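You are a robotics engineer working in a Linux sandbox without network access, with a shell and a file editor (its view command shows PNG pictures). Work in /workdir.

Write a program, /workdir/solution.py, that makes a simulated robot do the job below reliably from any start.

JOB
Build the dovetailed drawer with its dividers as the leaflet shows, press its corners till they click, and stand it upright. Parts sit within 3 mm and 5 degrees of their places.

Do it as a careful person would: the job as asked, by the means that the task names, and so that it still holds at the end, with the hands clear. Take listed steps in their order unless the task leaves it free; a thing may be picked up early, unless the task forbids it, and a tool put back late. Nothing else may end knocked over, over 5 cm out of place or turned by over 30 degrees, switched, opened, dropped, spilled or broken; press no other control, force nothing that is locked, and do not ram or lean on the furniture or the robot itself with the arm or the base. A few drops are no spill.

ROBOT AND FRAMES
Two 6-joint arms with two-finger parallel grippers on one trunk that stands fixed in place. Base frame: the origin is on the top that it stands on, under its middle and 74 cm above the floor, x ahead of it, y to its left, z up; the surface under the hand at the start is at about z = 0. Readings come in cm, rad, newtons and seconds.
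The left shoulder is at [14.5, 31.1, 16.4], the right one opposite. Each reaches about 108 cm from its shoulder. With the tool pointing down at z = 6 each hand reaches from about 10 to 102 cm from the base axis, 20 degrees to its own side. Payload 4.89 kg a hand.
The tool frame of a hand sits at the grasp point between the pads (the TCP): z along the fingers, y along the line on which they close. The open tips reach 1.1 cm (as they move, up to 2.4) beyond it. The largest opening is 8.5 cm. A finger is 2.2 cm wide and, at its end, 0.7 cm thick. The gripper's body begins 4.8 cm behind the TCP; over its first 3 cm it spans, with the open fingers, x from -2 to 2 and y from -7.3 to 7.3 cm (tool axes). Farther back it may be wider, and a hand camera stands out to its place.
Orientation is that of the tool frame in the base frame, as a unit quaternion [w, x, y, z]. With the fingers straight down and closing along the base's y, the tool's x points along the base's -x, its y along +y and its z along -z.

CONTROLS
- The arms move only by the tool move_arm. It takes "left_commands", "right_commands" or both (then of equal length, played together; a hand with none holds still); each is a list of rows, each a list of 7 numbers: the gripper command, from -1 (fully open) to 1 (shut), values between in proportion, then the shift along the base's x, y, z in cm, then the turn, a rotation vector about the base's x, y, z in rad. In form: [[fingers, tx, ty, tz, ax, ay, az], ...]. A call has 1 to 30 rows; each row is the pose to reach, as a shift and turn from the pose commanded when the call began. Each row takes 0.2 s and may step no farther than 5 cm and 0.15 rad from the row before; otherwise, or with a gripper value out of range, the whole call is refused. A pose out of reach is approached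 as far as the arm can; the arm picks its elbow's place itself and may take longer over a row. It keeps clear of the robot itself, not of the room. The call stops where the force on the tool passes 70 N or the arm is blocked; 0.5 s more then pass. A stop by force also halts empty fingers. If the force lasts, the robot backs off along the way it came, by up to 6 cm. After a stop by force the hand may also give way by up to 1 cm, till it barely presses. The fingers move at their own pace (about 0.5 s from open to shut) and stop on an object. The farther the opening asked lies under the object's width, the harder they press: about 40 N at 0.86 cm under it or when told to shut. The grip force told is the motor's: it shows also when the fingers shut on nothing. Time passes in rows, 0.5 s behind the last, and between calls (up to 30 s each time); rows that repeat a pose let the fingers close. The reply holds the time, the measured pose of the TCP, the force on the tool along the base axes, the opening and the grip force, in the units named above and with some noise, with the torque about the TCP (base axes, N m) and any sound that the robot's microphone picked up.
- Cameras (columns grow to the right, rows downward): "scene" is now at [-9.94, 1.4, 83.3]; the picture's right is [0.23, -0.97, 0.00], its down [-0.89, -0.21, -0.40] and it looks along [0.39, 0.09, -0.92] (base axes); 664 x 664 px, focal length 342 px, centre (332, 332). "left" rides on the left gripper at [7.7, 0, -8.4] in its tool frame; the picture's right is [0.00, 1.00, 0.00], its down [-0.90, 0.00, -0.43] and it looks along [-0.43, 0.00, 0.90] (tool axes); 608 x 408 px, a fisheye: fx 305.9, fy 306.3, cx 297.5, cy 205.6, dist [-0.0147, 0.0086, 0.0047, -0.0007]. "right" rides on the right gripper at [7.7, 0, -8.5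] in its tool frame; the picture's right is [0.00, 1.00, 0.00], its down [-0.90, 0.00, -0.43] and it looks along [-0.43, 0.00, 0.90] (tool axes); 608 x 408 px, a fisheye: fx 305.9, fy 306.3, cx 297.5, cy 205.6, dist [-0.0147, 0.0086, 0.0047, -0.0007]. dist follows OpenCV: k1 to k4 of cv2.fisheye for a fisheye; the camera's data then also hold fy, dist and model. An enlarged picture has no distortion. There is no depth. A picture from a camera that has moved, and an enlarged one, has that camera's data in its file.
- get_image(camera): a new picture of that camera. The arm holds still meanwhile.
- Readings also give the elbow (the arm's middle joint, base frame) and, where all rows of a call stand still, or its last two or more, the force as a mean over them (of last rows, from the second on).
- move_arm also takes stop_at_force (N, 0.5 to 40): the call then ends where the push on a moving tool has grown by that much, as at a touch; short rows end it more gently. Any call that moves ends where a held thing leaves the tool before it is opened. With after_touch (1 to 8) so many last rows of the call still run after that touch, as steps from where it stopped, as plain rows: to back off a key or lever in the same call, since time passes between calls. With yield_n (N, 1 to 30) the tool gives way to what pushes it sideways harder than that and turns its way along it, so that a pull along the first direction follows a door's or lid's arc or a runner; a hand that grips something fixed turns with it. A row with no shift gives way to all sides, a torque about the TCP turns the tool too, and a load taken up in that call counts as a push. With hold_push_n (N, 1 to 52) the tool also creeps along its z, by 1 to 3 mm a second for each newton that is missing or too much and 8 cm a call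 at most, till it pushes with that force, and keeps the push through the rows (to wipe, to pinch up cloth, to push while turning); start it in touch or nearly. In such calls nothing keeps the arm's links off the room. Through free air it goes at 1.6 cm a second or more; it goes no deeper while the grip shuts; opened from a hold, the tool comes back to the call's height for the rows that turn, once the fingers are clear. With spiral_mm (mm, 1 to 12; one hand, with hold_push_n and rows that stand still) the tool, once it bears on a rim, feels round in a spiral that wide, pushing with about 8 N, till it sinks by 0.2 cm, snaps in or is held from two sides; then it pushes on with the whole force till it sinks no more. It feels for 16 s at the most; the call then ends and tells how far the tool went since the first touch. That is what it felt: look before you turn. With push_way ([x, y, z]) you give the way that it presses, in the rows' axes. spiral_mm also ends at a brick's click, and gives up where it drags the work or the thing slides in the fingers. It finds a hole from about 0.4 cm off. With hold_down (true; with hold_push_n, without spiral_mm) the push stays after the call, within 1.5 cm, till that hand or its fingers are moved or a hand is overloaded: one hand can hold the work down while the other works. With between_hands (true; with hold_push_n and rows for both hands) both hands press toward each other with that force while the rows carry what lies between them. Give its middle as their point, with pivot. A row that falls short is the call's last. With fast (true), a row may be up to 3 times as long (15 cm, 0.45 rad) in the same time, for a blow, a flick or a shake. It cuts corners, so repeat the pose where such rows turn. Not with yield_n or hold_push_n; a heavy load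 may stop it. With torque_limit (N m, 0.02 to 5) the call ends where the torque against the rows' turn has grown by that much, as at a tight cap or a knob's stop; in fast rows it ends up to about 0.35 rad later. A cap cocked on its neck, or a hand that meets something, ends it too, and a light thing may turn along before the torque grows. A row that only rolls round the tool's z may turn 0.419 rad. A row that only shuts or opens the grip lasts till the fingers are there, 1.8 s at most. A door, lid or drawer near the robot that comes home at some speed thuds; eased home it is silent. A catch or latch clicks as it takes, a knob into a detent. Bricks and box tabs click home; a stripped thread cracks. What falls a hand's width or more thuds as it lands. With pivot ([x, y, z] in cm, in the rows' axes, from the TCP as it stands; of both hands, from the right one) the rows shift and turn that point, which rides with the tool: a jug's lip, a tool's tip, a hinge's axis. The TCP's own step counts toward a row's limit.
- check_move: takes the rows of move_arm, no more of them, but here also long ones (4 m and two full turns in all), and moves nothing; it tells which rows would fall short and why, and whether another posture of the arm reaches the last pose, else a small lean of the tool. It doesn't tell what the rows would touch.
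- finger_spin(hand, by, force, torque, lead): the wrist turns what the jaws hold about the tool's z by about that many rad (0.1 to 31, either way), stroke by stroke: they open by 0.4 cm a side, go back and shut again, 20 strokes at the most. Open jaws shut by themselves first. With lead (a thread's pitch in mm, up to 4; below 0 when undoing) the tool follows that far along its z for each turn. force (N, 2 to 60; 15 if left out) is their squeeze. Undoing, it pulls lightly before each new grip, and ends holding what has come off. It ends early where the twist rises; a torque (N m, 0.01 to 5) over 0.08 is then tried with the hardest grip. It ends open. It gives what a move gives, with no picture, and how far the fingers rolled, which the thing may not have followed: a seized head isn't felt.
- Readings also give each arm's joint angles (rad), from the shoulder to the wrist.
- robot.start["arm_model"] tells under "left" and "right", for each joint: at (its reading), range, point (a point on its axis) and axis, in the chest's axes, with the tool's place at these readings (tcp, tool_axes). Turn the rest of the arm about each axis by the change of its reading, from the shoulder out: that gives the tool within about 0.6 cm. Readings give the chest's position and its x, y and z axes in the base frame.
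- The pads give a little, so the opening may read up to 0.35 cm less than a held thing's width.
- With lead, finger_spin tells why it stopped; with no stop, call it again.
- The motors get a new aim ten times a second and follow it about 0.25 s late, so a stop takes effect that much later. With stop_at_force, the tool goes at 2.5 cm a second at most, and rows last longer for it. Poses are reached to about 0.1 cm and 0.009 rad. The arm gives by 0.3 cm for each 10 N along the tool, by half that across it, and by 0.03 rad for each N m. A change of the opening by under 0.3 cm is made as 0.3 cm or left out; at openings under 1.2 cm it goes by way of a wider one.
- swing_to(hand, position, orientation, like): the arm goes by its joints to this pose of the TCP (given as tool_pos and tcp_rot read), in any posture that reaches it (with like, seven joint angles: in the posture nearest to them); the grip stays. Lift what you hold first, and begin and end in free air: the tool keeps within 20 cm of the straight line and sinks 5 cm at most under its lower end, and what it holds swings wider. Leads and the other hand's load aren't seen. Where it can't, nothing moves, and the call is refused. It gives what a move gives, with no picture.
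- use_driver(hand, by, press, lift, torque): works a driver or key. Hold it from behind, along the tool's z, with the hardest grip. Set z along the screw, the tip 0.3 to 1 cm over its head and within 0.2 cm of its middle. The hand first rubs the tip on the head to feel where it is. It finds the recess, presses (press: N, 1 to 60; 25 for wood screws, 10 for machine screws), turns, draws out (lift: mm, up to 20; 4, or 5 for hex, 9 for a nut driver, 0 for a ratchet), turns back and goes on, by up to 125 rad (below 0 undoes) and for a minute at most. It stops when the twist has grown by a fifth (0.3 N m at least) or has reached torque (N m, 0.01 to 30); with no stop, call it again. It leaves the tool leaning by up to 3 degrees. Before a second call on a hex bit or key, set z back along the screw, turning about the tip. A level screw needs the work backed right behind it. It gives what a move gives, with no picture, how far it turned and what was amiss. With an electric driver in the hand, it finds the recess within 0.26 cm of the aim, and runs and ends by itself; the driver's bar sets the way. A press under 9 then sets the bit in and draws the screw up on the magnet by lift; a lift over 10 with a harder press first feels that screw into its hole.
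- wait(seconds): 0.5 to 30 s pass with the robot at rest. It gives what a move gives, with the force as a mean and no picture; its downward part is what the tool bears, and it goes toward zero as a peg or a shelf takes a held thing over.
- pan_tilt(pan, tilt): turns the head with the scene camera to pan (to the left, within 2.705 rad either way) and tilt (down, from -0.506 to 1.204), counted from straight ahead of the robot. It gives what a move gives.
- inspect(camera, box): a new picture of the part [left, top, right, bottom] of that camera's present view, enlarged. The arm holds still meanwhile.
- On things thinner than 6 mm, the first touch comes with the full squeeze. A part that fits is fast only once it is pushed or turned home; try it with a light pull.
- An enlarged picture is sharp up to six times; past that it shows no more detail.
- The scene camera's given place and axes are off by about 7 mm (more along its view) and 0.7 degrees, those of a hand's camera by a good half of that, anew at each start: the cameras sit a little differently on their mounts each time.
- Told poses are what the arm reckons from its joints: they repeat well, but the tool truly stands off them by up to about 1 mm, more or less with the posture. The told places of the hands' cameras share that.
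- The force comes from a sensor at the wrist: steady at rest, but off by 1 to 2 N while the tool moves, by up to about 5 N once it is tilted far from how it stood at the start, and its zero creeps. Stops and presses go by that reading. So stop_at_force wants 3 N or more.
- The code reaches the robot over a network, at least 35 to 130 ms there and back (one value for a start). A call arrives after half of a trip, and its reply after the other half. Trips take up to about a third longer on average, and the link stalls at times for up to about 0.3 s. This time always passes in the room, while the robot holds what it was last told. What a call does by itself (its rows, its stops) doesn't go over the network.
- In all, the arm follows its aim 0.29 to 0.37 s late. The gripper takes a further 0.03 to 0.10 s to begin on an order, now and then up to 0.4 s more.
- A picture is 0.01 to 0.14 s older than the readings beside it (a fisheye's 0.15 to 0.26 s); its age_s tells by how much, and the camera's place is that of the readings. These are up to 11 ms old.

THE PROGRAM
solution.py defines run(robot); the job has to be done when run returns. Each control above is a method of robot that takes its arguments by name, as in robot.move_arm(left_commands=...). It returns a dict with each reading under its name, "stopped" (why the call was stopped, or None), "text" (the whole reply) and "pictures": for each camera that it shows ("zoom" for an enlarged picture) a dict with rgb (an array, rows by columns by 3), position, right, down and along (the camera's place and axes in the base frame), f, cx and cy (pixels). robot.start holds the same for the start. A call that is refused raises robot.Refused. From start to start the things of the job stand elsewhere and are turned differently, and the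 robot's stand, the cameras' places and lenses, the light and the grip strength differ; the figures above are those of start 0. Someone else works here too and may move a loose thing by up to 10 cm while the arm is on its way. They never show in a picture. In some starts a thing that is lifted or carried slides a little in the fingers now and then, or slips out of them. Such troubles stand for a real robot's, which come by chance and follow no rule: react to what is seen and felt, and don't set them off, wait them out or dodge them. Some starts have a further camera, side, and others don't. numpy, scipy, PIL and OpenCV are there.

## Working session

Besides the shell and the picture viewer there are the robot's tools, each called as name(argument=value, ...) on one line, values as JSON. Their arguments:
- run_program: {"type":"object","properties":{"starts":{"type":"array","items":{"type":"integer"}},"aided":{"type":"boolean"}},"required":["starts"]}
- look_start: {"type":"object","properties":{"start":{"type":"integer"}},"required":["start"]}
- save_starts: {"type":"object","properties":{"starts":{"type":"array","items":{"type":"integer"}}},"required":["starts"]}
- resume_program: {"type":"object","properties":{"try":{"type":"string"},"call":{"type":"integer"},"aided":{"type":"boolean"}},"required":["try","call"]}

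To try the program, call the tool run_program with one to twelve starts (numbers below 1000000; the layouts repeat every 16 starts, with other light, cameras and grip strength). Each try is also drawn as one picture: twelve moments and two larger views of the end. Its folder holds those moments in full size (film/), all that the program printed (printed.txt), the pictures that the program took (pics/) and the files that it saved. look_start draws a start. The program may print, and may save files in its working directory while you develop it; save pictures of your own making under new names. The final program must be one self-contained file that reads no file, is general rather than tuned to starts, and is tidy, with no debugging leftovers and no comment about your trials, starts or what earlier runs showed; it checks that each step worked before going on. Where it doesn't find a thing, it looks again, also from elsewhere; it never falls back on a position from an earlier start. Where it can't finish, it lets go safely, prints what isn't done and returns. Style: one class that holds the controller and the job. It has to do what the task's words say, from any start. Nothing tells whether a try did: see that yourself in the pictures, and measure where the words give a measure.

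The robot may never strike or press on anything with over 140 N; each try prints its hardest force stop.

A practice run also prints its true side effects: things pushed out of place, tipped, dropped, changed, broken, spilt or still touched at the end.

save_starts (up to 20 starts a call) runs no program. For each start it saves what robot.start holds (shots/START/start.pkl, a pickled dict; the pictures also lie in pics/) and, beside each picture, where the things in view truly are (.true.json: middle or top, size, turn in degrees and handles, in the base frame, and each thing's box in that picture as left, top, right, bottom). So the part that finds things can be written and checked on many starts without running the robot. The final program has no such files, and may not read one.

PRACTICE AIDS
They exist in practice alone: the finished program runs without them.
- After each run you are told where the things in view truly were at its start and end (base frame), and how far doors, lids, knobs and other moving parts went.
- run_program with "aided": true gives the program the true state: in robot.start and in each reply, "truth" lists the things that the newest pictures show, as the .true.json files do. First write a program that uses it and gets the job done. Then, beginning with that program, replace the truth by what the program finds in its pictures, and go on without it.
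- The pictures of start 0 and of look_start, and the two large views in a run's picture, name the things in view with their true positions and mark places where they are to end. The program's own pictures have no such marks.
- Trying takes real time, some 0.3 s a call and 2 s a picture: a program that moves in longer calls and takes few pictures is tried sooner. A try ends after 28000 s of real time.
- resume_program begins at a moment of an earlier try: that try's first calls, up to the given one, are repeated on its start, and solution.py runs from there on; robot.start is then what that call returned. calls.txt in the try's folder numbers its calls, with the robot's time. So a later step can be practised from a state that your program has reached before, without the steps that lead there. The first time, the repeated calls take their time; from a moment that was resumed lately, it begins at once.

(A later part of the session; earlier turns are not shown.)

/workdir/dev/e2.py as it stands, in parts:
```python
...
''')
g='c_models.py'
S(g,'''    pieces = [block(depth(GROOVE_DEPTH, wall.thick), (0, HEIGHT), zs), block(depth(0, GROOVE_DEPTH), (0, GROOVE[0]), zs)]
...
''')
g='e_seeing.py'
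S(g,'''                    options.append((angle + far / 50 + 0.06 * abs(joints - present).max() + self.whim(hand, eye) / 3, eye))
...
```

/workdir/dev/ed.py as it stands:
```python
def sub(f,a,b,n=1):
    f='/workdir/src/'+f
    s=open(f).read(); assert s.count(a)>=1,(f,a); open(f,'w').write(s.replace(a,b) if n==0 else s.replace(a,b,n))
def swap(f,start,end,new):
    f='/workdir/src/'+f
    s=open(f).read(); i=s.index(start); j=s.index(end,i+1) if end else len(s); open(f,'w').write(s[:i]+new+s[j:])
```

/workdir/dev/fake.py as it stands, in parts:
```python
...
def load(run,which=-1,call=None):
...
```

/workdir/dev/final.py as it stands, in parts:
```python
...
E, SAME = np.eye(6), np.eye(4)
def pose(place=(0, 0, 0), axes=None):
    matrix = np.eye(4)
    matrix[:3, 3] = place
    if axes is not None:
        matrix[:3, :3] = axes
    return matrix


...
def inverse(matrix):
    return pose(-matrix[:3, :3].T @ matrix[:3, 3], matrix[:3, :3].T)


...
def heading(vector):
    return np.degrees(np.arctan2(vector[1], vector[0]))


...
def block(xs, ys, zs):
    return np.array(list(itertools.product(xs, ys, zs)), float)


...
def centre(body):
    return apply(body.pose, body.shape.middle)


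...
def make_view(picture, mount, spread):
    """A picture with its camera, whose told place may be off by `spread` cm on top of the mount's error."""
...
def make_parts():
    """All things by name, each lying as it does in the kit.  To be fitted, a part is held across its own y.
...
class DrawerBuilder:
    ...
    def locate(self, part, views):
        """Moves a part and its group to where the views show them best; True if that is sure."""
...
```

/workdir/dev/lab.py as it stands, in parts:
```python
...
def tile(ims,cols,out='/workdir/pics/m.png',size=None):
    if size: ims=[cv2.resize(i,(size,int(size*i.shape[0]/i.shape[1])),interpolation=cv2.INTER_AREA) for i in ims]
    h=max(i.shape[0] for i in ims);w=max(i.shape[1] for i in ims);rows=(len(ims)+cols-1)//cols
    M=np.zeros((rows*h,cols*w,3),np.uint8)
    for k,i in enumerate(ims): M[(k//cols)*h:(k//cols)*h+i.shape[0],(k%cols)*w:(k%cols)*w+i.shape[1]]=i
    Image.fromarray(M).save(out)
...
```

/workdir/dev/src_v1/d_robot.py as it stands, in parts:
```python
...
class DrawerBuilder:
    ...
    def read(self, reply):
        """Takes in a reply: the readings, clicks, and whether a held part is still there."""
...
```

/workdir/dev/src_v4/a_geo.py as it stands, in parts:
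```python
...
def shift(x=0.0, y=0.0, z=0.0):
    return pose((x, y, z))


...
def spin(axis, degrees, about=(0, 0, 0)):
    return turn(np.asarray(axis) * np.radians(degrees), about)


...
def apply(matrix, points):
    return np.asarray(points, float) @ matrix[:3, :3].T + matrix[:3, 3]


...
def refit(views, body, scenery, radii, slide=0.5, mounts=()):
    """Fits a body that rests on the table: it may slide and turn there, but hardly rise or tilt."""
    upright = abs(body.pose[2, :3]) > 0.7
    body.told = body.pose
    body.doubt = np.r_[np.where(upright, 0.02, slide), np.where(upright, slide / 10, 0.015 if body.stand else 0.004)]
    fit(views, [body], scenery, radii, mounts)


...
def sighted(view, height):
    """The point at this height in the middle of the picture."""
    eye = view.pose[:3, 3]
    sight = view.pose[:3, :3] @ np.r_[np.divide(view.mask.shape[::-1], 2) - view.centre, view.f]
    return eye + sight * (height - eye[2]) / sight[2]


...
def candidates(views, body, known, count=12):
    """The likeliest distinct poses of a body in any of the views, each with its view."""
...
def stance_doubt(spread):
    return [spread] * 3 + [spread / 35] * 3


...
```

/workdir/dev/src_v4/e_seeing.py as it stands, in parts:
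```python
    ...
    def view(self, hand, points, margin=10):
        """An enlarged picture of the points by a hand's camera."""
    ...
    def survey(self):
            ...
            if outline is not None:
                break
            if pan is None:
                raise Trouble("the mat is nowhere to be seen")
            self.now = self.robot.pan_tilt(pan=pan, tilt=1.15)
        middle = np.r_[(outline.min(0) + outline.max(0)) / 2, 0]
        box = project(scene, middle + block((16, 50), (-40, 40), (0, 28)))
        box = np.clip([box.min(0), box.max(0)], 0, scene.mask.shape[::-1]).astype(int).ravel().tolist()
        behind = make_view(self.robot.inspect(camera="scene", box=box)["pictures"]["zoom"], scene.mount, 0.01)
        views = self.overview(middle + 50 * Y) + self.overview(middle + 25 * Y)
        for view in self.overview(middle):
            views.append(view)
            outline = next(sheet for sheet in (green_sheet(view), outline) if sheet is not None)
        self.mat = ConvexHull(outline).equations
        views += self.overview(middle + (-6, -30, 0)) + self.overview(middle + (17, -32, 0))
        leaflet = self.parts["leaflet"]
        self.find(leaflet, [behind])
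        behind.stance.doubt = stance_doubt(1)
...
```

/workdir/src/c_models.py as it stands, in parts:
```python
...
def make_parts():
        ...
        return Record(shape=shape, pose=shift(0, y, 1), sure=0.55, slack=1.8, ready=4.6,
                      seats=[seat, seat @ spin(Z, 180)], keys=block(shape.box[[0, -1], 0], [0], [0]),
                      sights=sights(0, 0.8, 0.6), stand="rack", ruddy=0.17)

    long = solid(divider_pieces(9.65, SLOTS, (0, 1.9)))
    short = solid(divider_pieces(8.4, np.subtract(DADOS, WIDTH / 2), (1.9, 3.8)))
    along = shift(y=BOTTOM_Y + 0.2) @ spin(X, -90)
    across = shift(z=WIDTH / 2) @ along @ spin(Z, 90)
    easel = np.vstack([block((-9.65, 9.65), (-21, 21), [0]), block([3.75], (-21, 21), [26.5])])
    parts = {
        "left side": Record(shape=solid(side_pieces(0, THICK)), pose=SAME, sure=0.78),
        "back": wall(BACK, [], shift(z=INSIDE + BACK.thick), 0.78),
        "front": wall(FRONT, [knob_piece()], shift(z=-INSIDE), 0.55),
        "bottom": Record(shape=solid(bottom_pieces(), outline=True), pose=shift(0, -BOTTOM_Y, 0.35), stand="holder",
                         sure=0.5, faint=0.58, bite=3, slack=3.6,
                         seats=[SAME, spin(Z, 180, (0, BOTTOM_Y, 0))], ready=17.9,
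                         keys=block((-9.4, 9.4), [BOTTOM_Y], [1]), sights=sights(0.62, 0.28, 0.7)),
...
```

View /workdir/pics/m.png

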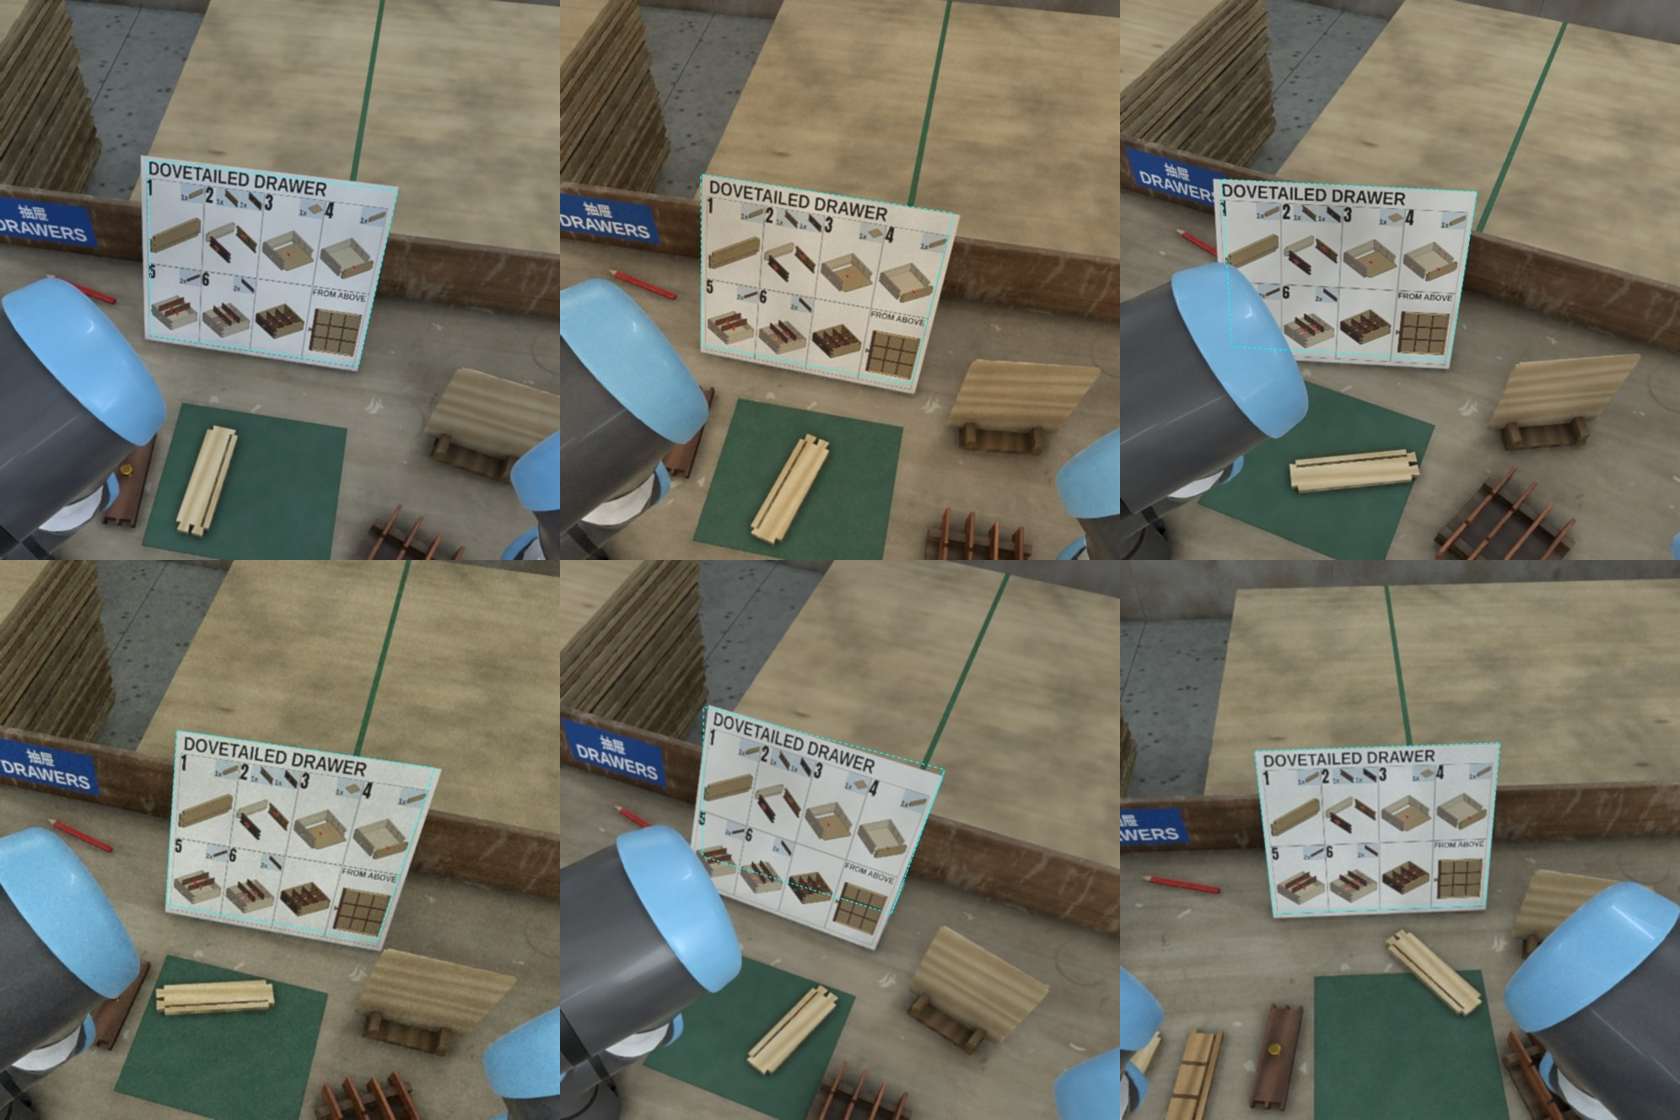

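```bash
cd /workdir/dev; grep -n "^def make_view" -A22 ../src/a_geo.py; grep -n "^def green_sheet" -A22 ../src/a_geo.py; ls ../runs/059_start116/pics | head -14; cat ../runs/059_start116/pics/00[5-8]_zoom.json; ls ../shots/0 ../shots/0/pics; python3 -c "
import json;d=json.load(open('/workdir/shots/0/pics/000_scene.true.json'));print(type(d), [x for x in (d['things'] if isinstance(d,dict) else d) if 'leaf' in x['name']])"; nproc
```

```text
576:def make_view(picture, mount, spread):
577-    """A picture with its camera, whose told place may be off by `spread` cm on top of the mount's error."""
578-    smooth = cv2.GaussianBlur(picture["rgb"].astype(np.float32), (0, 0), 0.8)
579-    band = cv2.blur(smooth, (9, 1))
580-    grain = np.percentile(np.linalg.norm(band[2:] - band[:-2], axis=2), 50)
581-    told, mask = camera_pose(picture), np.pad(np.ones(np.subtract(smooth.shape[:2], 6), np.float32), 3)
582-    return Record(image=smooth, stance=Record(pose=told, told=told, doubt=stance_doubt(spread)), mount=mount,
583-                  pose=told @ mount.pose, f=picture["f"], centre=np.array([picture["cx"], picture["cy"]]) - 0.5,
584-                  grain=max(1.5 * grain, 1.2), screens=[], mask=mask, maps={})
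585-
586-
587-def camera_pose(picture):
588-    axes = Rotation.from_matrix(np.c_[picture["right"], picture["down"], picture["along"]]).as_matrix()
589-    return pose(picture["position"], axes)
590-
591-
592-def union(members):
593-    """One solid out of several, each given with its pose."""
594-    most = max(shape.planes.shape[1] for shape, _ in members)
595-    planes = [np.pad(shape.planes @ inverse(place), ((0, 0), (0, most - shape.planes.shape[1]), (0, 0)), "edge")
596-              for shape, place in members]
597-    box = np.vstack([apply(place, shape.box) for shape, place in members])
598-    low, high = box.min(0), box.max(0)
531:def green_sheet(view):
532-    """The outline on the table around the large green patches in the view; None if there are none."""
533-    grid = table_grid(view, 0.2, 200, 0.4)
534-    pixels = project(view, grid)
535-    red, green, blue = np.moveaxis(sample(view.image, pixels), 2, 0)
536-    patches = np.uint8((green > 1.2 * red) & (green > 1.03 * blue) & (sample(view.mask, pixels) > 0.5))
537-    patches = cv2.morphologyEx(patches, cv2.MORPH_OPEN, np.ones((5, 5)))
538-    count, labels, stats, _ = cv2.connectedComponentsWithStats(patches)
539-    large = [label for label in range(1, count) if stats[label, cv2.CC_STAT_AREA] > 300]
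540-    return cv2.convexHull(np.float32(grid[np.isin(labels, large), :2]))[:, 0] if large else None
541-
542-
543-def unslide(views, body, tool, scenery, far):
544-    """Moves a held body within the plane of the pads to where the views show it."""
545-    x, y, z = tool[:3, :3].T
546-
547-    def slide(probe, halves, pitches, blur):
548-        ways = np.r_[x, 0, 0, 0], np.r_[z, 0, 0, 0], np.r_[np.cross(y, centre(probe) - tool[:3, 3]), y]
549-        probe.support = search(views, probe, lattice(*zip(ways, halves, pitches)), scenery, blur)
550-        return probe
551-
552-    tilts = [Record(shape=body.shape, pose=turn(tilt[:3], tool[:3, 3]) @ body.pose)
553-             for tilt in lattice((np.r_[y, 0, 0, 0], far / 3, 0.22))]
000_left.json
000_left.png
000_right.json
000_right.png
000_scene.json
000_scene.png
008_scene.json
008_scene.png
009_zoom.json
009_zoom.png
011_zoom.json
011_zoom.png
013_zoom.json
013_zoom.png
../shots/0:
pics
start.pkl

../shots/0/pics:
000_left.json
000_left.png
000_left.true.json
000_right.json
000_right.png
000_right.true.json
000_scene.json
000_scene.png
000_scene.true.json
<class 'dict'> [{'name': 'drawer leaflet', 'centre': [62.9, 20.1, 13.3], 'size': [42.0, 19.3, 26.5], 'yaw': -76.0, 'tilt': 0, 'foot_top_z': [0.0, 26.5], 'box': [231, 128, 393, 247]}]
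2cat: '../runs/059_start116/pics/00[5-8]_zoom.json': No such file or directory
```

```bash
cd /workdir/dev; cat ../runs/059_start116/pics/009_zoom.json; echo; cat > t34.py <<'EOF'
from fake import *
import os
T={}
for n in range(16):
    for f in glob.glob(f'/workdir/shots/{n}/pics/*.true.json'):
        for x in json.load(open(f))['things']:
            if 'leaf' in x['name']: T[n]=(*x['centre'][:2],x['yaw'])
def pic(f):
    j=json.load(open(f)); j['rgb']=np.array(Image.open(f[:-5]+'.png').convert('RGB')); return j
runs=[d for p in sys.argv[2:] for d in sorted(glob.glob(f'/workdir/runs/{p}_*'))]
K=int(sys.argv[1])
b=load('059_start116',call=0)
for d in runs:
    r=os.path.basename(d); n=int(r.split('start')[1])%16
    zs=sorted(glob.glob(d+'/pics/*_zoom.json'))
    if not zs or json.load(open(zs[0]))['position'][2]<70: continue
    v=make_view(pic(zs[0]),Record(pose=SAME),0.01)
    if K:
        k=int(K*v.f/1000)|1
        v.image=cv2.morphologyEx(v.image,cv2.MORPH_CLOSE,np.ones((k,k)))
    b.parts=make_parts(); L=b.parts['leaflet']; b.mat=np.array([[1,0,1000.]])
    ok=b.locate(L,[v])
    e=centre(L)[:2]-T[n][:2]; a=(heading(L.pose[:3,0])-90-T[n][2]+180)%360-180
    print(r,n,v.image.shape[0],round(v.f),e,round(a,1),round(L.merit,2),'' if np.linalg.norm(e)<2.5 and abs(a)<5 else 'BAD',flush=True)
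EOF
(python3 t34.py 11 059 > /tmp/a.txt &  python3 t34.py 21 059 > /tmp/b.txt; wait); paste /tmp/a.txt /tmp/b.txt
```

```text
{"position": [-9.79, 1.16, 83.39], "right": [0.184, -0.9829, 0.0], "down": [-0.896, -0.1677, -0.4113], "along": [0.4042, 0.0757, -0.9115], "f": 631.8, "cx": 292.7, "cy": 615.9, "age_s": 0.137}
059_start116 4 664 632 [ 5.5  -1.55] 0.0 0.6 BAD	059_start116 4 664 632 [ 5.5  -1.55] 0.0 0.58 BAD
059_start117 5 664 601 [ 0.87 -0.87] 0.3 0.94 	059_start117 5 664 601 [ 0.87 -0.87] 0.3 0.93 
059_start118 6 664 629 [0.64 1.66] 0.1 0.98 	059_start118 6 664 629 [0.64 1.66] 0.1 0.97 
059_start119 7 664 624 [0.28 0.99] 0.0 0.99 	059_start119 7 664 624 [0.28 0.99] 0.0 0.98 
059_start120 8 664 616 [1.29 1.26] 1.0 0.99 	059_start120 8 664 616 [1.29 1.26] 1.0 0.98 
059_start121 9 664 639 [3.74 1.01] 0.9 0.62 BAD	059_start121 9 664 639 [1.14 0.61] -7.7 0.96 BAD
059_start122 10 664 666 [3.92 1.52] -1.0 0.57 BAD	059_start122 10 664 666 [3.92 1.52] -1.0 0.57 BAD
059_start123 11 664 624 [ 1.26 -0.42] -5.6 0.97 BAD	059_start123 11 664 624 [ 3.06 -0.02] 0.7 0.63 BAD
059_start124 12 664 648 [1.28 0.03] 0.0 0.98 	059_start124 12 664 648 [1.28 0.03] 0.0 0.98 
059_start125 13 664 648 [ 0.08 -0.14] -1.1 0.98 	059_start125 13 664 648 [ 0.08 -0.14] -1.1 0.98 Traceback (most recent call last):
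  File "/workdir/dev/t34.py", line 23, in <module>
    e=centre(L)[:2]-T[n][:2]; a=(heading(L.pose[:3,0])-90-T[n][2]+180)%360-180
                    ~^^^
KeyError: 14
Traceback (most recent call last):
  File "/workdir/dev/t34.py", line 23, in <module>
    e=centre(L)[:2]-T[n][:2]; a=(heading(L.pose[:3,0])-90-T[n][2]+180)%360-180
                    ~^^^
KeyError: 14
```

```bash
cd /workdir/dev; grep -n "^def sighted" -A8 ../src/a_geo.py; cat > t35.py <<'EOF'
from fake import *
def pic(f):
    j=json.load(open(f)); j['rgb']=np.array(Image.open(f[:-5]+'.png').convert('RGB')); return j
for s,t in ((116,(69.2,15.1)),(122,(61.4,28.8)),(126,(68,25.4)),(124,(70.1,-7.5))):
    zs=sorted(glob.glob(f'/workdir/runs/059_start{s}/pics/*_zoom.json'))
    v=make_view(pic(zs[0]),Record(pose=SAME),0.01); L=make_parts()['leaflet']
    print(s,t,sighted(v,13.25))
    for p,_ in candidates([v],L,[]): print('   ',apply(p,L.shape.middle),round(heading(p[:3,0])))
EOF
python3 t35.py
```

```text
396:def sighted(view, height):
397-    """The point at this height in the middle of the picture."""
398-    eye = view.pose[:3, 3]
399-    sight = view.pose[:3, :3] @ np.r_[np.divide(view.mask.shape[::-1], 2) - view.centre, view.f]
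400-    return eye + sight * (height - eye[2]) / sight[2]
401-
402-
403-def table_grid(view, height, size, pitch):
404-    xs, ys = sighted(view, 0)[:2, None] + (np.arange(size) - size // 2) * pitch
116 (69.2, 15.1) [69.1   9.75 13.25]
    [75.1  13.35 13.25] 0
    [74.5  13.35 13.25] 168
    [71.5  14.55 13.25] -12
    [80.5  12.75 13.25] 168
    [82.3  15.75 13.25] 180
    [74.5  24.75 13.25] 0
    [72.1  24.75 13.25] 180
    [58.3  14.55 13.25] 0
    [70.9  -8.25 13.25] 174
    [58.3   8.55 13.25] 180
    [82.3  25.35 13.25] 180
    [68.5  14.55 13.25] -18
122 (61.4, 28.8) [65.32 19.72 13.25]
    [65.32 30.52 13.25] 18
    [80.32 31.12 13.25] -174
    [65.32 29.92 13.25] -174
    [80.32 31.12 13.25] 6
    [73.12 30.52 13.25] 6
    [84.52 31.72 13.25] 0
    [71.92 11.32 13.25] 18
    [77.92 32.32 13.25] 18
    [55.72 28.72 13.25] 18
    [86.32 31.12 13.25] 180
    [68.92 10.12 13.25] -162
    [75.52  1.12 13.25] 18
126 (68, 25.4) [67.86 18.93 13.25]
    [69.06 26.73 13.25] 0
    [76.86 26.73 13.25] 180
    [67.26 26.73 13.25] -174
    [88.26 27.33 13.25] 0
    [75.06 26.73 13.25] 6
    [66.06 26.73 13.25] -12
    [72.66 26.73 13.25] 174
    [76.86 29.73 13.25] -138
    [56.46 26.73 13.25] 0
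    [67.86 23.73 13.25] 180
    [55.26 26.13 13.25] -174
    [81.06 26.73 13.25] 0
124 (70.1, -7.5) [ 66.78 -11.27  13.25]
    [71.58 -7.67 13.25] 0
    [70.38 -8.27 13.25] 174
    [79.38 -7.07 13.25] 180
    [75.18 -6.47 13.25] -168
    [68.58 -7.07 13.25] 12
    [71.58  3.73 13.25] 0
    [81.78 -5.87 13.25] 6
    [74.58 -7.67 13.25] 162
    [59.58 -8.87 13.25] 156
    [ 71.58 -18.47  13.25] 0
    [67.38 -7.07 13.25] -156
    [76.38 -8.27 13.25] -12
```

```bash
cd /workdir/dev; cat > t36.py <<'EOF'
from fake import *
ims=[]
for d in sorted(glob.glob('/workdir/runs/059_*')+glob.glob('/workdir/runs/054_*')):
    f=sorted(glob.glob(d+'/pics/*_zoom.png'))[0]
    im=cv2.GaussianBlur(np.array(Image.open(f).convert('RGB')).astype(np.float32),(0,0),0.8)
    pale=cv2.morphologyEx(im.min(2),cv2.MORPH_CLOSE,np.ones((15,15)))
    p=np.clip(pale/np.percentile(pale,97)-0.75,0,0.15)*1500
    ims.append(np.uint8(np.dstack([p]*3)))
tile(ims,6,size=260)
EOF
python3 t36.py
```

```text
(no output)
```

View /workdir/pics/m.png

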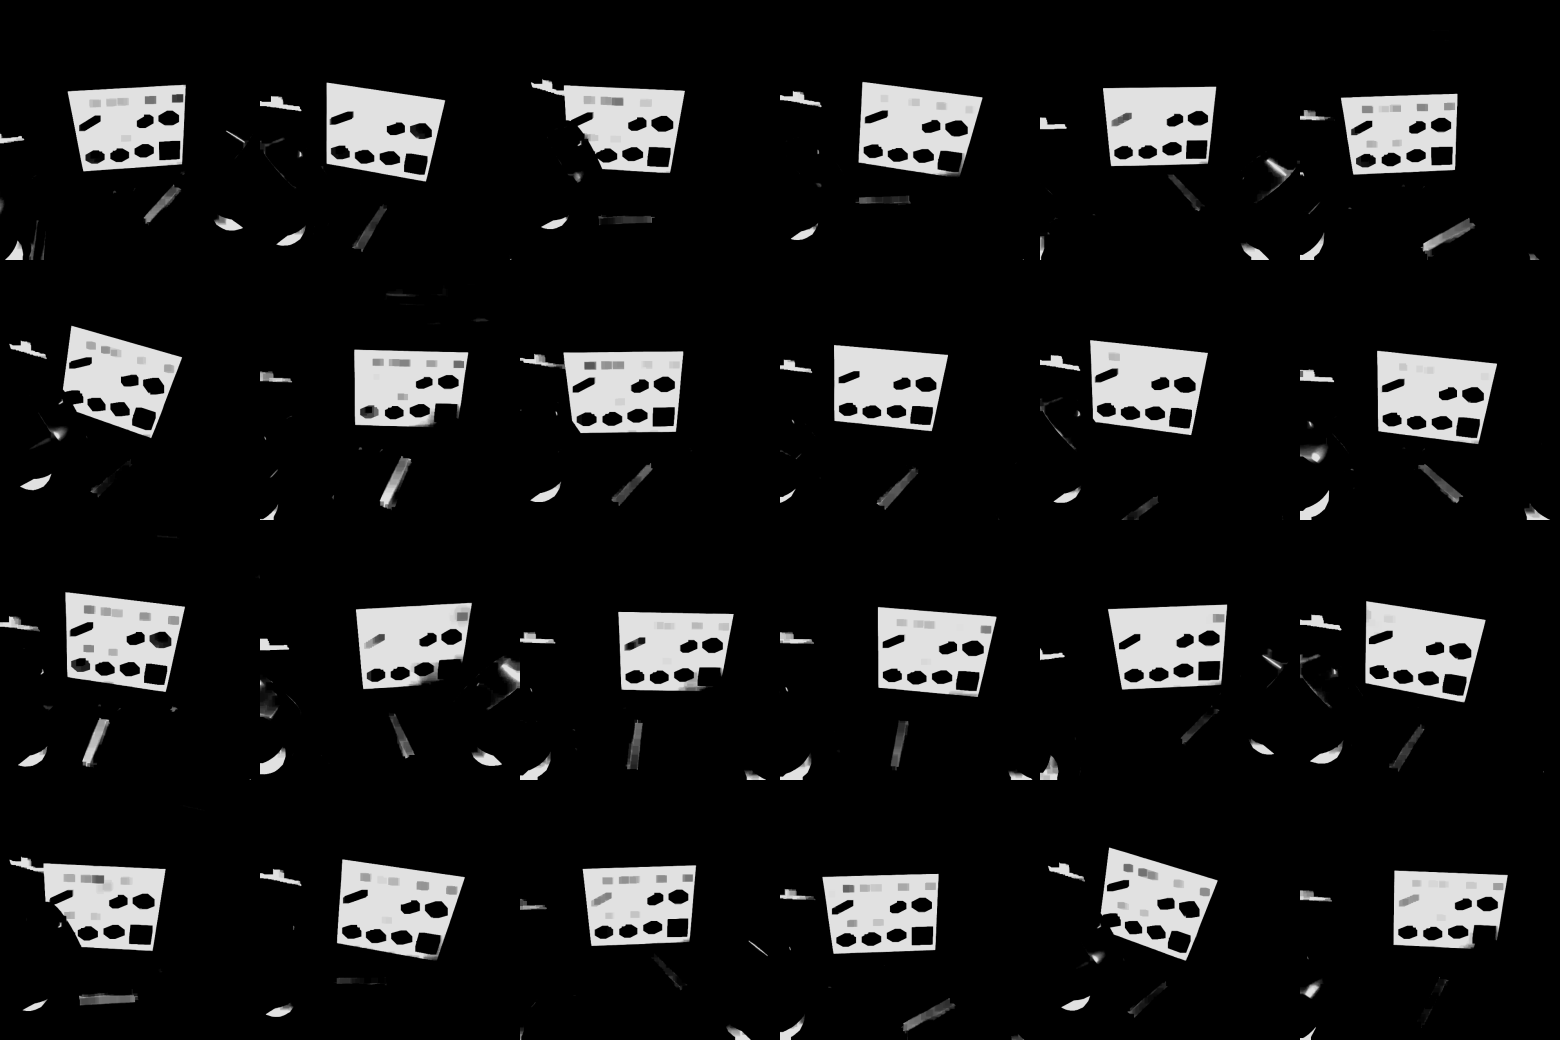

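```bash
cd /workdir/dev; cat > /tmp/e.py <<'EOF'
import sys; sys.path.insert(0,'/workdir/dev')
from ed import *
sub('a_geo.py','''def unslide(''','''def white_sheet(view):
    """The view with nothing left in it but what is white, and the print on that wiped out."""
    pale = view.image.min(2)
    white = np.clip(pale / np.percentile(pale, 97) - 0.72, 0, 0.15) * 1500
    blank = cv2.GaussianBlur(cv2.morphologyEx(white, cv2.MORPH_CLOSE, np.ones((55, 55))), (0, 0), 0.8)
    return Record(**{**vars(view), "image": np.dstack([np.float32(blank)] * 3), "maps": {}})


def unslide(''')
sub('e_seeing.py','''        behind = make_view(self.robot.inspect(camera="scene", box=box)["pictures"]["zoom"], scene.mount, 0.01)
''','''        zoom = self.robot.inspect(camera="scene", box=box)["pictures"]["zoom"]
        behind = white_sheet(make_view(zoom, scene.mount, 0.01))
''')
EOF
python3 /tmp/e.py; cd ..; python3 build.py; cd dev; python3 - <<'EOF'
s=open('t34.py').read()
s=s.replace("def pic(f)","T[14]=(68.0,25.4,-92); T.setdefault(15,(69.5,-7.9,-89))\ndef pic(f)")
s=s.replace("""        k=int(K*v.f/1000)|1
        v.image=cv2.morphologyEx(v.image,cv2.MORPH_CLOSE,np.ones((k,k)))""","        v=white_sheet(v)")
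s=s.replace("print(r,n,v.image.shape[0],round(v.f),e","print(r,n,e")
open('t34.py','w').write(s)
EOF
(python3 t34.py 1 059 052 > /tmp/a.txt &  python3 t34.py 1 054 047 > /tmp/b.txt; wait); paste /tmp/a.txt /tmp/b.txt
```

```text
059_start116 4 [ 0.9  -0.95] -8.6 0.89 BAD	054_start104 8 [2.63 0.03] -0.1 0.94 BAD
059_start117 5 [ 2.07 -0.87] 0.3 0.87 	054_start105 9 [-0.87  0.44] 10.6 1.0 BAD
059_start118 6 [0.24 1.66] 1.6 0.91 	054_start106 10 [ 0.83 -0.65] 1.3 0.78 
059_start119 7 [0.28 0.99] 0.0 1.0 	054_start107 11 [ 0.77 -0.27] -0.4 0.98 
059_start120 8 [1.49 1.26] 1.0 0.97 	054_start108 12 [2.64 2.8 ] 8.6 1.0 BAD
059_start121 9 [-0.26  0.01] 10.6 1.0 BAD	054_start109 13 [-1.13  1.69] 0.0 0.95 
059_start122 10 [9.12 1.72] 170.4 0.57 BAD	054_start110 14 [5.37 0.24] 4.3 0.75 BAD
059_start123 11 [ 1.06 -0.62] 0.7 1.0 	054_start111 15 [ 2.03 -0.08] 0.1 0.91 
059_start124 12 [0.88 0.03] 0.0 1.0 	054_start112 0 [0.42 0.65] 0.3 0.9 
059_start125 13 [ 0.08 -0.14] -1.1 0.95 	054_start113 1 [-0.59  0.93] 0.3 1.0 
059_start126 14 [8.46 1.53] -178.0 0.68 BAD	054_start114 2 [-0.07 -0.66] -0.7 0.96 
059_start127 15 [ 0.33 -0.38] 0.1 0.91 	054_start115 3 [ 0.82 -0.98] -1.1 1.0 
052_start100 4 [3.19 2.98] -2.3 1.0 BAD	047_start80 0 [2.17 0.01] 0.3 0.85 
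052_start101 5 [-1.69 -1.04] 12.6 0.89 BAD	047_start81 1 [ 1.4  -1.77] 1.7 0.98 
052_start102 6 [ 1.69 -0.84] 1.6 0.97 	047_start82 2 [ 0.62 -0.86] 0.4 0.95 
052_start103 7 [ 1.19 -0.28] 1.1 1.0 	047_start83 3 [ 0.65 -1.27] 0.0 1.0 
052_start92 12 [ 1.08 -0.35] -1.1 1.0 	047_start84 4 [ 0.77 -1.63] 0.0 1.0 
052_start93 13 [-0.48 -0.51] -1.1 0.95 	047_start85 5 [-2.76 -0.77] 12.6 0.92 BAD
052_start94 14 [ 4.52 -0.47] 2.0 0.9 BAD	047_start86 6 [ 1.1  -0.92] 1.6 0.97 
052_start95 15 [-0.49 -0.96] 1.3 0.89 	047_start87 7 [ 0.56 -0.33] 1.1 1.0 
052_start96 0 [13.63  1.27] 169.4 0.5 BAD	047_start88 8 [ 0.23 -0.44] -1.3 0.98 
052_start97 1 [ 0.94 -1.01] -0.9 0.98 	047_start89 9 [-3.56  0.66] 10.6 1.0 BAD
052_start98 2 [-2.35  2.17] -11.6 0.98 BAD	047_start90 10 [-1.36 -0.38] 0.1 0.77 
052_start99 3 [ 0.34 -1.32] 0.0 1.0 	047_start91 11 [0.06 0.46] -0.7 1.0 
```

```bash
cd /workdir/dev; cat > /tmp/e.py <<'EOF'
import sys; sys.path.insert(0,'/workdir/dev')
from ed import *
swap('a_geo.py','def white_sheet(','def unslide(','''def white_sheet(view, height):
    """The left and right upper corner, taken to be at this height, of the largest white patch in the view."""
    pale, eye = view.image.min(2), view.pose[:3, 3]
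    patches = np.uint8(pale >= 0.8 * np.percentile(pale, 97))
    for step, size in ((cv2.MORPH_CLOSE, 9), (cv2.MORPH_OPEN, 5), (cv2.MORPH_CLOSE, 15)):
        patches = cv2.morphologyEx(patches, step, np.ones((size, size)))
    labels = cv2.connectedComponents(patches)[1]
    pixels = np.argwhere(labels == np.bincount(labels.ravel(), patches.ravel()).argmax())[:, ::-1]
    rays = np.c_[pixels[(pixels @ [[1, -1], [2, 2]]).argmin(0)] - view.centre, [view.f] * 2] @ view.pose[:3, :3].T
    return eye + rays * (height - eye[2]) / rays[:, 2:]


''')
sub('e_seeing.py','''        zoom = self.robot.inspect(camera="scene", box=box)["pictures"]["zoom"]
        behind = white_sheet(make_view(zoom, scene.mount, 0.01))
''','''        behind = make_view(self.robot.inspect(camera="scene", box=box)["pictures"]["zoom"], scene.mount, 0.01)
''')
EOF
python3 /tmp/e.py; cd ..; python3 build.py; cd dev; cat > t34.py <<'EOF'
from fake import *
import os
T={}
for n in range(16):
    for f in glob.glob(f'/workdir/shots/{n}/pics/*.true.json'):
        for x in json.load(open(f))['things']:
            if 'leaf' in x['name']: T[n]=(*x['centre'][:2],x['yaw'])
T[14]=(68.0,25.4,-92); T.setdefault(15,(69.5,-7.9,-89))
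def pic(f):
    j=json.load(open(f)); j['rgb']=np.array(Image.open(f[:-5]+'.png').convert('RGB')); return j
runs=[d for p in sys.argv[1:] for d in sorted(glob.glob(f'/workdir/runs/{p}_*'))]
for d in runs:
    r=os.path.basename(d); n=int(r.split('start')[1])%16
    zs=sorted(glob.glob(d+'/pics/*_zoom.json'))
    if not zs or json.load(open(zs[0]))['position'][2]<70: continue
    v=make_view(pic(zs[0]),Record(pose=SAME),0.01)
    views=[make_view(pic(z),Record(pose=SAME),0.01) for z in zs[1:6]]
    L=make_parts()['leaflet']
    l,rr=white_sheet(v,26.5)
    L.pose=pose((l+rr)/2)@spin(Z,heading(l-rr)-90)@shift(-3.75,0,-26.5)
    def err():
        e=centre(L)[:2]-T[n][:2]; a=(heading(L.pose[:3,0])-90-T[n][2]+180)%360-180
        return f"{e[0]:5.1f}{e[1]:5.1f}{a:5.1f}"+('    ' if np.linalg.norm(e)<2 and abs(a)<3 else ' BAD')
    e0=err()
    v.stance.doubt=stance_doubt(1)
    refit(views+[v],L,(),(1.8,1.2,0.7,0.4),2)
    print(r[:3],r[9:],f"w{np.linalg.norm(l-rr):.1f}",e0,err(),round(L.share,2),flush=True)
EOF
(python3 t34.py 059 052 > /tmp/a.txt &  python3 t34.py 054 047 > /tmp/b.txt; wait); paste /tmp/a.txt /tmp/b.txt
```

```text
059 116 w43.2   5.4 -0.9  0.1 BAD   5.2  0.0  2.6 BAD 0.58	054 104 w41.6   2.6  0.1  0.2 BAD   2.7 -0.4 -1.7 BAD 0.73
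059 117 w41.9   2.2 -0.8  0.7 BAD   0.5  0.0  1.5     0.9	054 105 w41.8   2.7  1.0  0.3 BAD   2.7  0.2 -2.6 BAD 0.67
059 118 w41.0   0.4  1.8 -0.4       0.9  1.0  0.1     0.76	054 106 w54.0   0.7  5.7 -0.4 BAD   1.0  5.8 -0.6 BAD 0.27
059 119 w42.3   2.0  0.8  0.0 BAD   0.3 -0.1 -0.2     0.79	054 107 w42.1   2.0 -0.3  0.1       0.6  0.7  0.5     0.75
059 120 w42.4   3.1  1.2  0.8 BAD   1.1  0.6  0.3     0.91	054 108 w41.1   0.7  1.5 -1.1       0.7  1.5 -0.4     0.73
059 121 w42.0   3.5  0.5  1.0 BAD   3.7  0.6 -4.6 BAD 0.56	054 109 w41.8   0.4  1.7 -0.2      -0.2  2.7  0.0 BAD 0.71
059 122 w55.4   2.1  8.1 -1.7 BAD   2.2  8.6 -1.9 BAD 0.3	054 110 w41.6   3.4  0.4  0.7 BAD   3.3  0.6 -2.3 BAD 0.57
059 123 w42.4   3.0 -0.4  0.9 BAD   3.7  0.5 -1.7 BAD 0.57	054 111 w41.9   2.4  0.1  0.3 BAD   0.6  0.4  2.2     0.69
059 124 w41.6   1.2  0.1 -0.2       0.7 -0.4  0.2     0.82	054 112 w56.2  -1.7  7.5  2.7 BAD  -1.4  6.6  0.4 BAD 0.42
059 125 w41.8   1.4 -0.1 -1.4       0.0 -0.4  0.1     0.86	054 113 w41.2  -0.3  1.0  0.8       0.1  0.5  0.3     0.75
059 126 w40.9   0.8  1.2  1.5      -0.2 -0.5 -0.2     0.65	054 114 w41.6   0.7 -0.6  1.2       0.4 -0.1 -0.1     0.87
059 127 w41.6   0.8 -0.3  0.1       0.1  0.1 -0.0     0.73	054 115 w42.3   2.6 -1.0 -0.9 BAD   2.9 -0.3 -3.5 BAD 0.58
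052 100 w42.2   3.0  1.1 -1.1 BAD   1.0  0.4 -0.5     0.81	047 80 w56.5   0.4  6.8  3.3 BAD  -1.2  6.1  0.7 BAD 0.42
052 101 w41.6   0.9 -0.1  0.8      -0.1  0.1  0.2     0.92	047 81 w41.5   1.7 -1.6  1.5 BAD   1.1 -0.6  4.5 BAD 0.6
052 102 w42.5   3.5 -0.9  0.3 BAD   2.9 -0.0 -0.6 BAD 0.72	047 82 w41.4   1.1 -0.9  0.9       0.5 -0.6 -0.2     0.7
052 103 w41.7   2.0 -0.3  0.1       2.4 -0.1 -1.0 BAD 0.63	047 83 w41.0   1.0 -1.2  0.4       0.2 -0.1  0.3     0.63
052 92 w42.2   2.8 -0.4 -1.5 BAD   1.7  0.3 -0.1     0.76	047 84 w41.9   2.3 -1.5 -0.0 BAD   2.2 -1.3 -2.0 BAD 0.56
052 93 w40.7  -0.5 -0.7 -1.3       0.4 -0.5 -0.1     0.87	047 85 w41.3  -0.1  0.2 -0.1       0.7  0.3  0.0     0.91
052 94 w41.8   3.3 -0.4  0.3 BAD   1.9  0.5  1.6     0.62	047 86 w41.8   1.5 -0.8 -0.6       0.8  0.1 -0.8     0.79
052 95 w40.9  -0.4 -0.8  0.6      -0.1 -0.0  0.1     0.7	047 87 w41.4   0.8 -0.3  0.7      -0.1  0.0  0.9     0.85
052 96 w53.6   2.3  7.1  2.1 BAD   3.1  6.2  1.4 BAD 0.29	047 88 w41.7   0.5 -0.5 -0.5       0.1 -0.2  0.5     0.9
052 97 w41.8   1.8 -0.9  0.2 BAD   0.6  0.2  0.2     0.79	047 89 w40.9  -0.9  0.1  0.8       0.7  0.7 -0.2     0.72
052 98 w41.2   0.3  2.0  0.5       0.2  1.3  0.1     0.68	047 90 w52.6  -2.6  5.1 -1.4 BAD  -1.4  4.9 -0.1 BAD 0.4
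052 99 w41.6   0.8 -1.5  0.9       0.6 -0.7  0.2     0.76	047 91 w41.8   1.2  0.6 -0.2      -0.1  0.1  0.8     0.71
```

```bash
cd /workdir/dev; cat > t37.py <<'EOF'
from fake import *
import os
T={}
for n in range(16):
    for f in glob.glob(f'/workdir/shots/{n}/pics/*.true.json'):
        for x in json.load(open(f))['things']:
            if 'leaf' in x['name']: T[n]=(*x['centre'][:2],x['yaw'])
T[14]=(68.0,25.4,-92); T.setdefault(15,(69.5,-7.9,-89))
def pic(f):
    j=json.load(open(f)); j['rgb']=np.array(Image.open(f[:-5]+'.png').convert('RGB')); return j
out=[]
for d in [d for p in '059 052 054 047 043'.split() for d in sorted(glob.glob(f'/workdir/runs/{p}_*'))]:
    r=os.path.basename(d); n=int(r.split('start')[1])%16
    zs=sorted(glob.glob(d+'/pics/*_zoom.json'))
    if n in (0,10,14) or not zs or json.load(open(zs[0]))['position'][2]<70: continue
    v=make_view(pic(zs[0]),Record(pose=SAME),0.01)
    pale=v.image.min(2); eye=v.pose[:3,3]
    p=np.uint8(pale>=0.7*np.percentile(pale,97))
    p=cv2.morphologyEx(cv2.morphologyEx(p,cv2.MORPH_CLOSE,np.ones((9,9))),cv2.MORPH_OPEN,np.ones((3,3)))
    labels=cv2.connectedComponents(p)[1]
    px=np.argwhere(labels==np.bincount(labels.ravel(),p.ravel()).argmax())[:,::-1]
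    P=inverse(pose((*T[n][:2],0))@spin(Z,T[n][2]+90))
    rays=np.c_[px-v.centre,np.full(len(px),v.f)]@v.pose[:3,:3].T
    top=apply(P,eye+rays*(26.5-eye[2])/rays[:,2:]); foot=apply(P,eye+rays*(0-eye[2])/rays[:,2:])
    mt=abs(top[:,1])<8; mf=abs(foot[:,1])<8
    w=top[top[:,0]>top[mt,0].max()-2][:,1]; wf=foot[foot[:,0]<foot[mf,0].min()+3][:,1]
    out.append((top[mt,0].max(),foot[mf,0].min(),np.ptp(w),np.ptp(wf)))
out=np.array(out); print(len(out),out.mean(0),np.median(out,0),out.std(0)); print(np.std(out[:,0]-out[:,1]),np.mean(out[:,0]-out[:,1]))
EOF
python3 t37.py
```

```text
48 [ 5.5  -9.52 42.12 42.31] [ 5.32 -9.52 41.89 43.1 ] [1.5  1.03 1.41 2.41]
0.5672732760035455 15.02188413684163
```

```bash
cd /workdir/dev; cat > /tmp/e.py <<'EOF'
import sys; sys.path.insert(0,'/workdir/dev')
from ed import *
sub('c_models.py','block([3.75], (-21, 21), [26.5])','block([5.35], (-21, 21), [26.5])')
EOF
python3 /tmp/e.py; cd ..; python3 build.py; cd dev; python3 - <<'EOF'
s=open('t34.py').read()
s=s.replace("""    L=make_parts()['leaflet']
    l,rr=white_sheet(v,26.5)
    L.pose=pose((l+rr)/2)@spin(Z,heading(l-rr)-90)@shift(-3.75,0,-26.5)
""","""    b.parts=make_parts(); L=b.parts['leaflet']; b.mat=np.array([[1,0,1000.]])
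    b.locate(L,[v])
""").replace("for d in runs:","b=load('059_start116',call=0)\nfor d in runs:").replace('f"w{np.linalg.norm(l-rr):.1f}"','f"m{L.merit:.2f}"')
open('t38.py','w').write(s)
EOF
(python3 t38.py 059 052 > /tmp/a.txt &  python3 t38.py 054 047 > /tmp/b.txt; wait); paste /tmp/a.txt /tmp/b.txt
```

```text
059 116 m0.84   3.1 -1.6  0.0 BAD   1.7 -0.1  0.8     0.6	054 104 m0.98   1.2  0.2 -0.1       0.2 -0.2  0.1     0.91
059 117 m0.94   0.7 -1.1  0.3       0.2 -0.0 -0.0     0.93	054 105 m0.98   1.1  0.6 -0.3      -0.3  0.1  0.1     0.87
059 118 m0.98  -0.8  1.7  0.1       0.8  1.2 -0.0     0.76	054 106 m0.76   1.0 -0.8  0.1       0.3 -0.0  0.2     0.64
059 119 m0.99   0.5  0.6  0.0       0.1 -0.0 -0.4     0.77	054 107 m0.98   0.6 -0.3 -0.7       0.5  0.8  0.3     0.75
059 120 m0.99   1.5  1.7  1.0 BAD   1.0  0.6  0.2     0.89	054 108 m0.98  -0.4  1.4 -1.1       0.6  1.7 -0.2     0.73
059 121 m0.98   1.9  0.8  0.9 BAD   0.5  0.9  0.3     0.66	054 109 m0.99  -1.1  1.7  0.0 BAD  -0.3  2.8  0.1 BAD 0.72
059 122 m0.75   2.1  1.1 -1.0 BAD   2.8  1.4 -2.7 BAD 0.53	054 110 m0.84   2.0  0.2  0.9       0.1  0.3  0.8     0.76
059 123 m0.97   1.3 -0.4  0.7       0.6  0.1 -0.1     0.71	054 111 m0.90   0.6  0.1  0.1       0.4  0.3 -0.3     0.78
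059 124 m0.98   0.1  0.0  0.0       0.5 -0.3 -0.1     0.82	054 112 m0.93   0.0  0.7  0.3       0.3 -0.0  0.3     0.92
059 125 m0.99  -0.1 -0.1 -1.1      -0.1 -0.4 -0.1     0.86	054 113 m0.99  -1.4  0.9  0.3       0.0  0.5  0.1     0.77
059 126 m0.84  -0.1  1.3  0.9      -0.2  1.0  0.9     0.69	054 114 m0.97  -0.7 -0.7  0.4       0.3 -0.2 -0.1     0.83
059 127 m0.91  -0.5 -0.4  0.1       0.0  0.1 -0.1     0.74	054 115 m0.98   0.8 -1.2 -1.1      -0.2 -0.0 -0.2     0.75
052 100 m0.99   1.4  1.4 -1.1       0.7  0.8 -2.2     0.71	047 80 m0.86   2.4 -0.4  0.3 BAD   0.4 -0.4  0.5     0.9
052 101 m0.95  -0.5 -0.0  0.6      -0.2  0.1  0.1     0.92	047 81 m0.98   0.6 -1.8  0.6      -0.2 -2.0  0.4     0.63
052 102 m0.98   1.9 -1.2  0.1 BAD   0.8 -0.0 -0.3     0.84	047 82 m0.96  -0.2 -0.9  0.4       0.2  0.2  0.0     0.76
052 103 m0.99   0.6 -0.3  0.0      -0.1  0.1  0.5     0.83	047 83 m0.98  -0.1 -1.3  0.0       0.1 -0.2  0.2     0.62
052 92 m0.99   1.1 -0.7 -1.1       0.6  0.2 -0.0     0.84	047 84 m0.98   0.8 -1.2  0.0      -0.6  0.2 -0.0     0.75
052 93 m0.98  -0.9 -0.7 -1.1       0.2 -0.4 -0.5     0.87	047 85 m0.95  -1.4  0.2  0.6       0.6  0.3 -0.2     0.9
052 94 m0.84   1.7 -0.5  0.9       0.3  0.4  0.3     0.84	047 86 m0.98   0.3 -0.9 -1.0       0.7  0.1 -0.8     0.78
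052 95 m0.88  -0.9 -1.2  1.3      -0.2  0.1 -0.1     0.7	047 87 m0.98  -0.2 -0.1  1.1      -0.3  0.1  0.9     0.85
052 96 m0.72   2.0  1.3  0.3 BAD   1.0  1.3  0.4     0.59	047 88 m0.98  -0.8 -0.2 -0.1      -0.1 -0.1  0.2     0.91
052 97 m0.98   0.5 -1.0  0.3       0.5  0.2 -0.0     0.78	047 89 m0.98  -2.0  0.3 -0.3       0.5  0.7 -0.6     0.73
052 98 m0.98  -0.9  1.8  0.4 BAD   0.1  0.4  0.9     0.8	047 90 m0.77  -2.8 -0.8  0.1 BAD  -2.2 -0.8  1.1 BAD 0.49
052 99 m0.98  -0.5 -1.3  0.0       0.5 -0.5 -0.1     0.78	047 91 m0.98  -0.3  0.5 -0.7      -0.2  0.2  0.6     0.71
```

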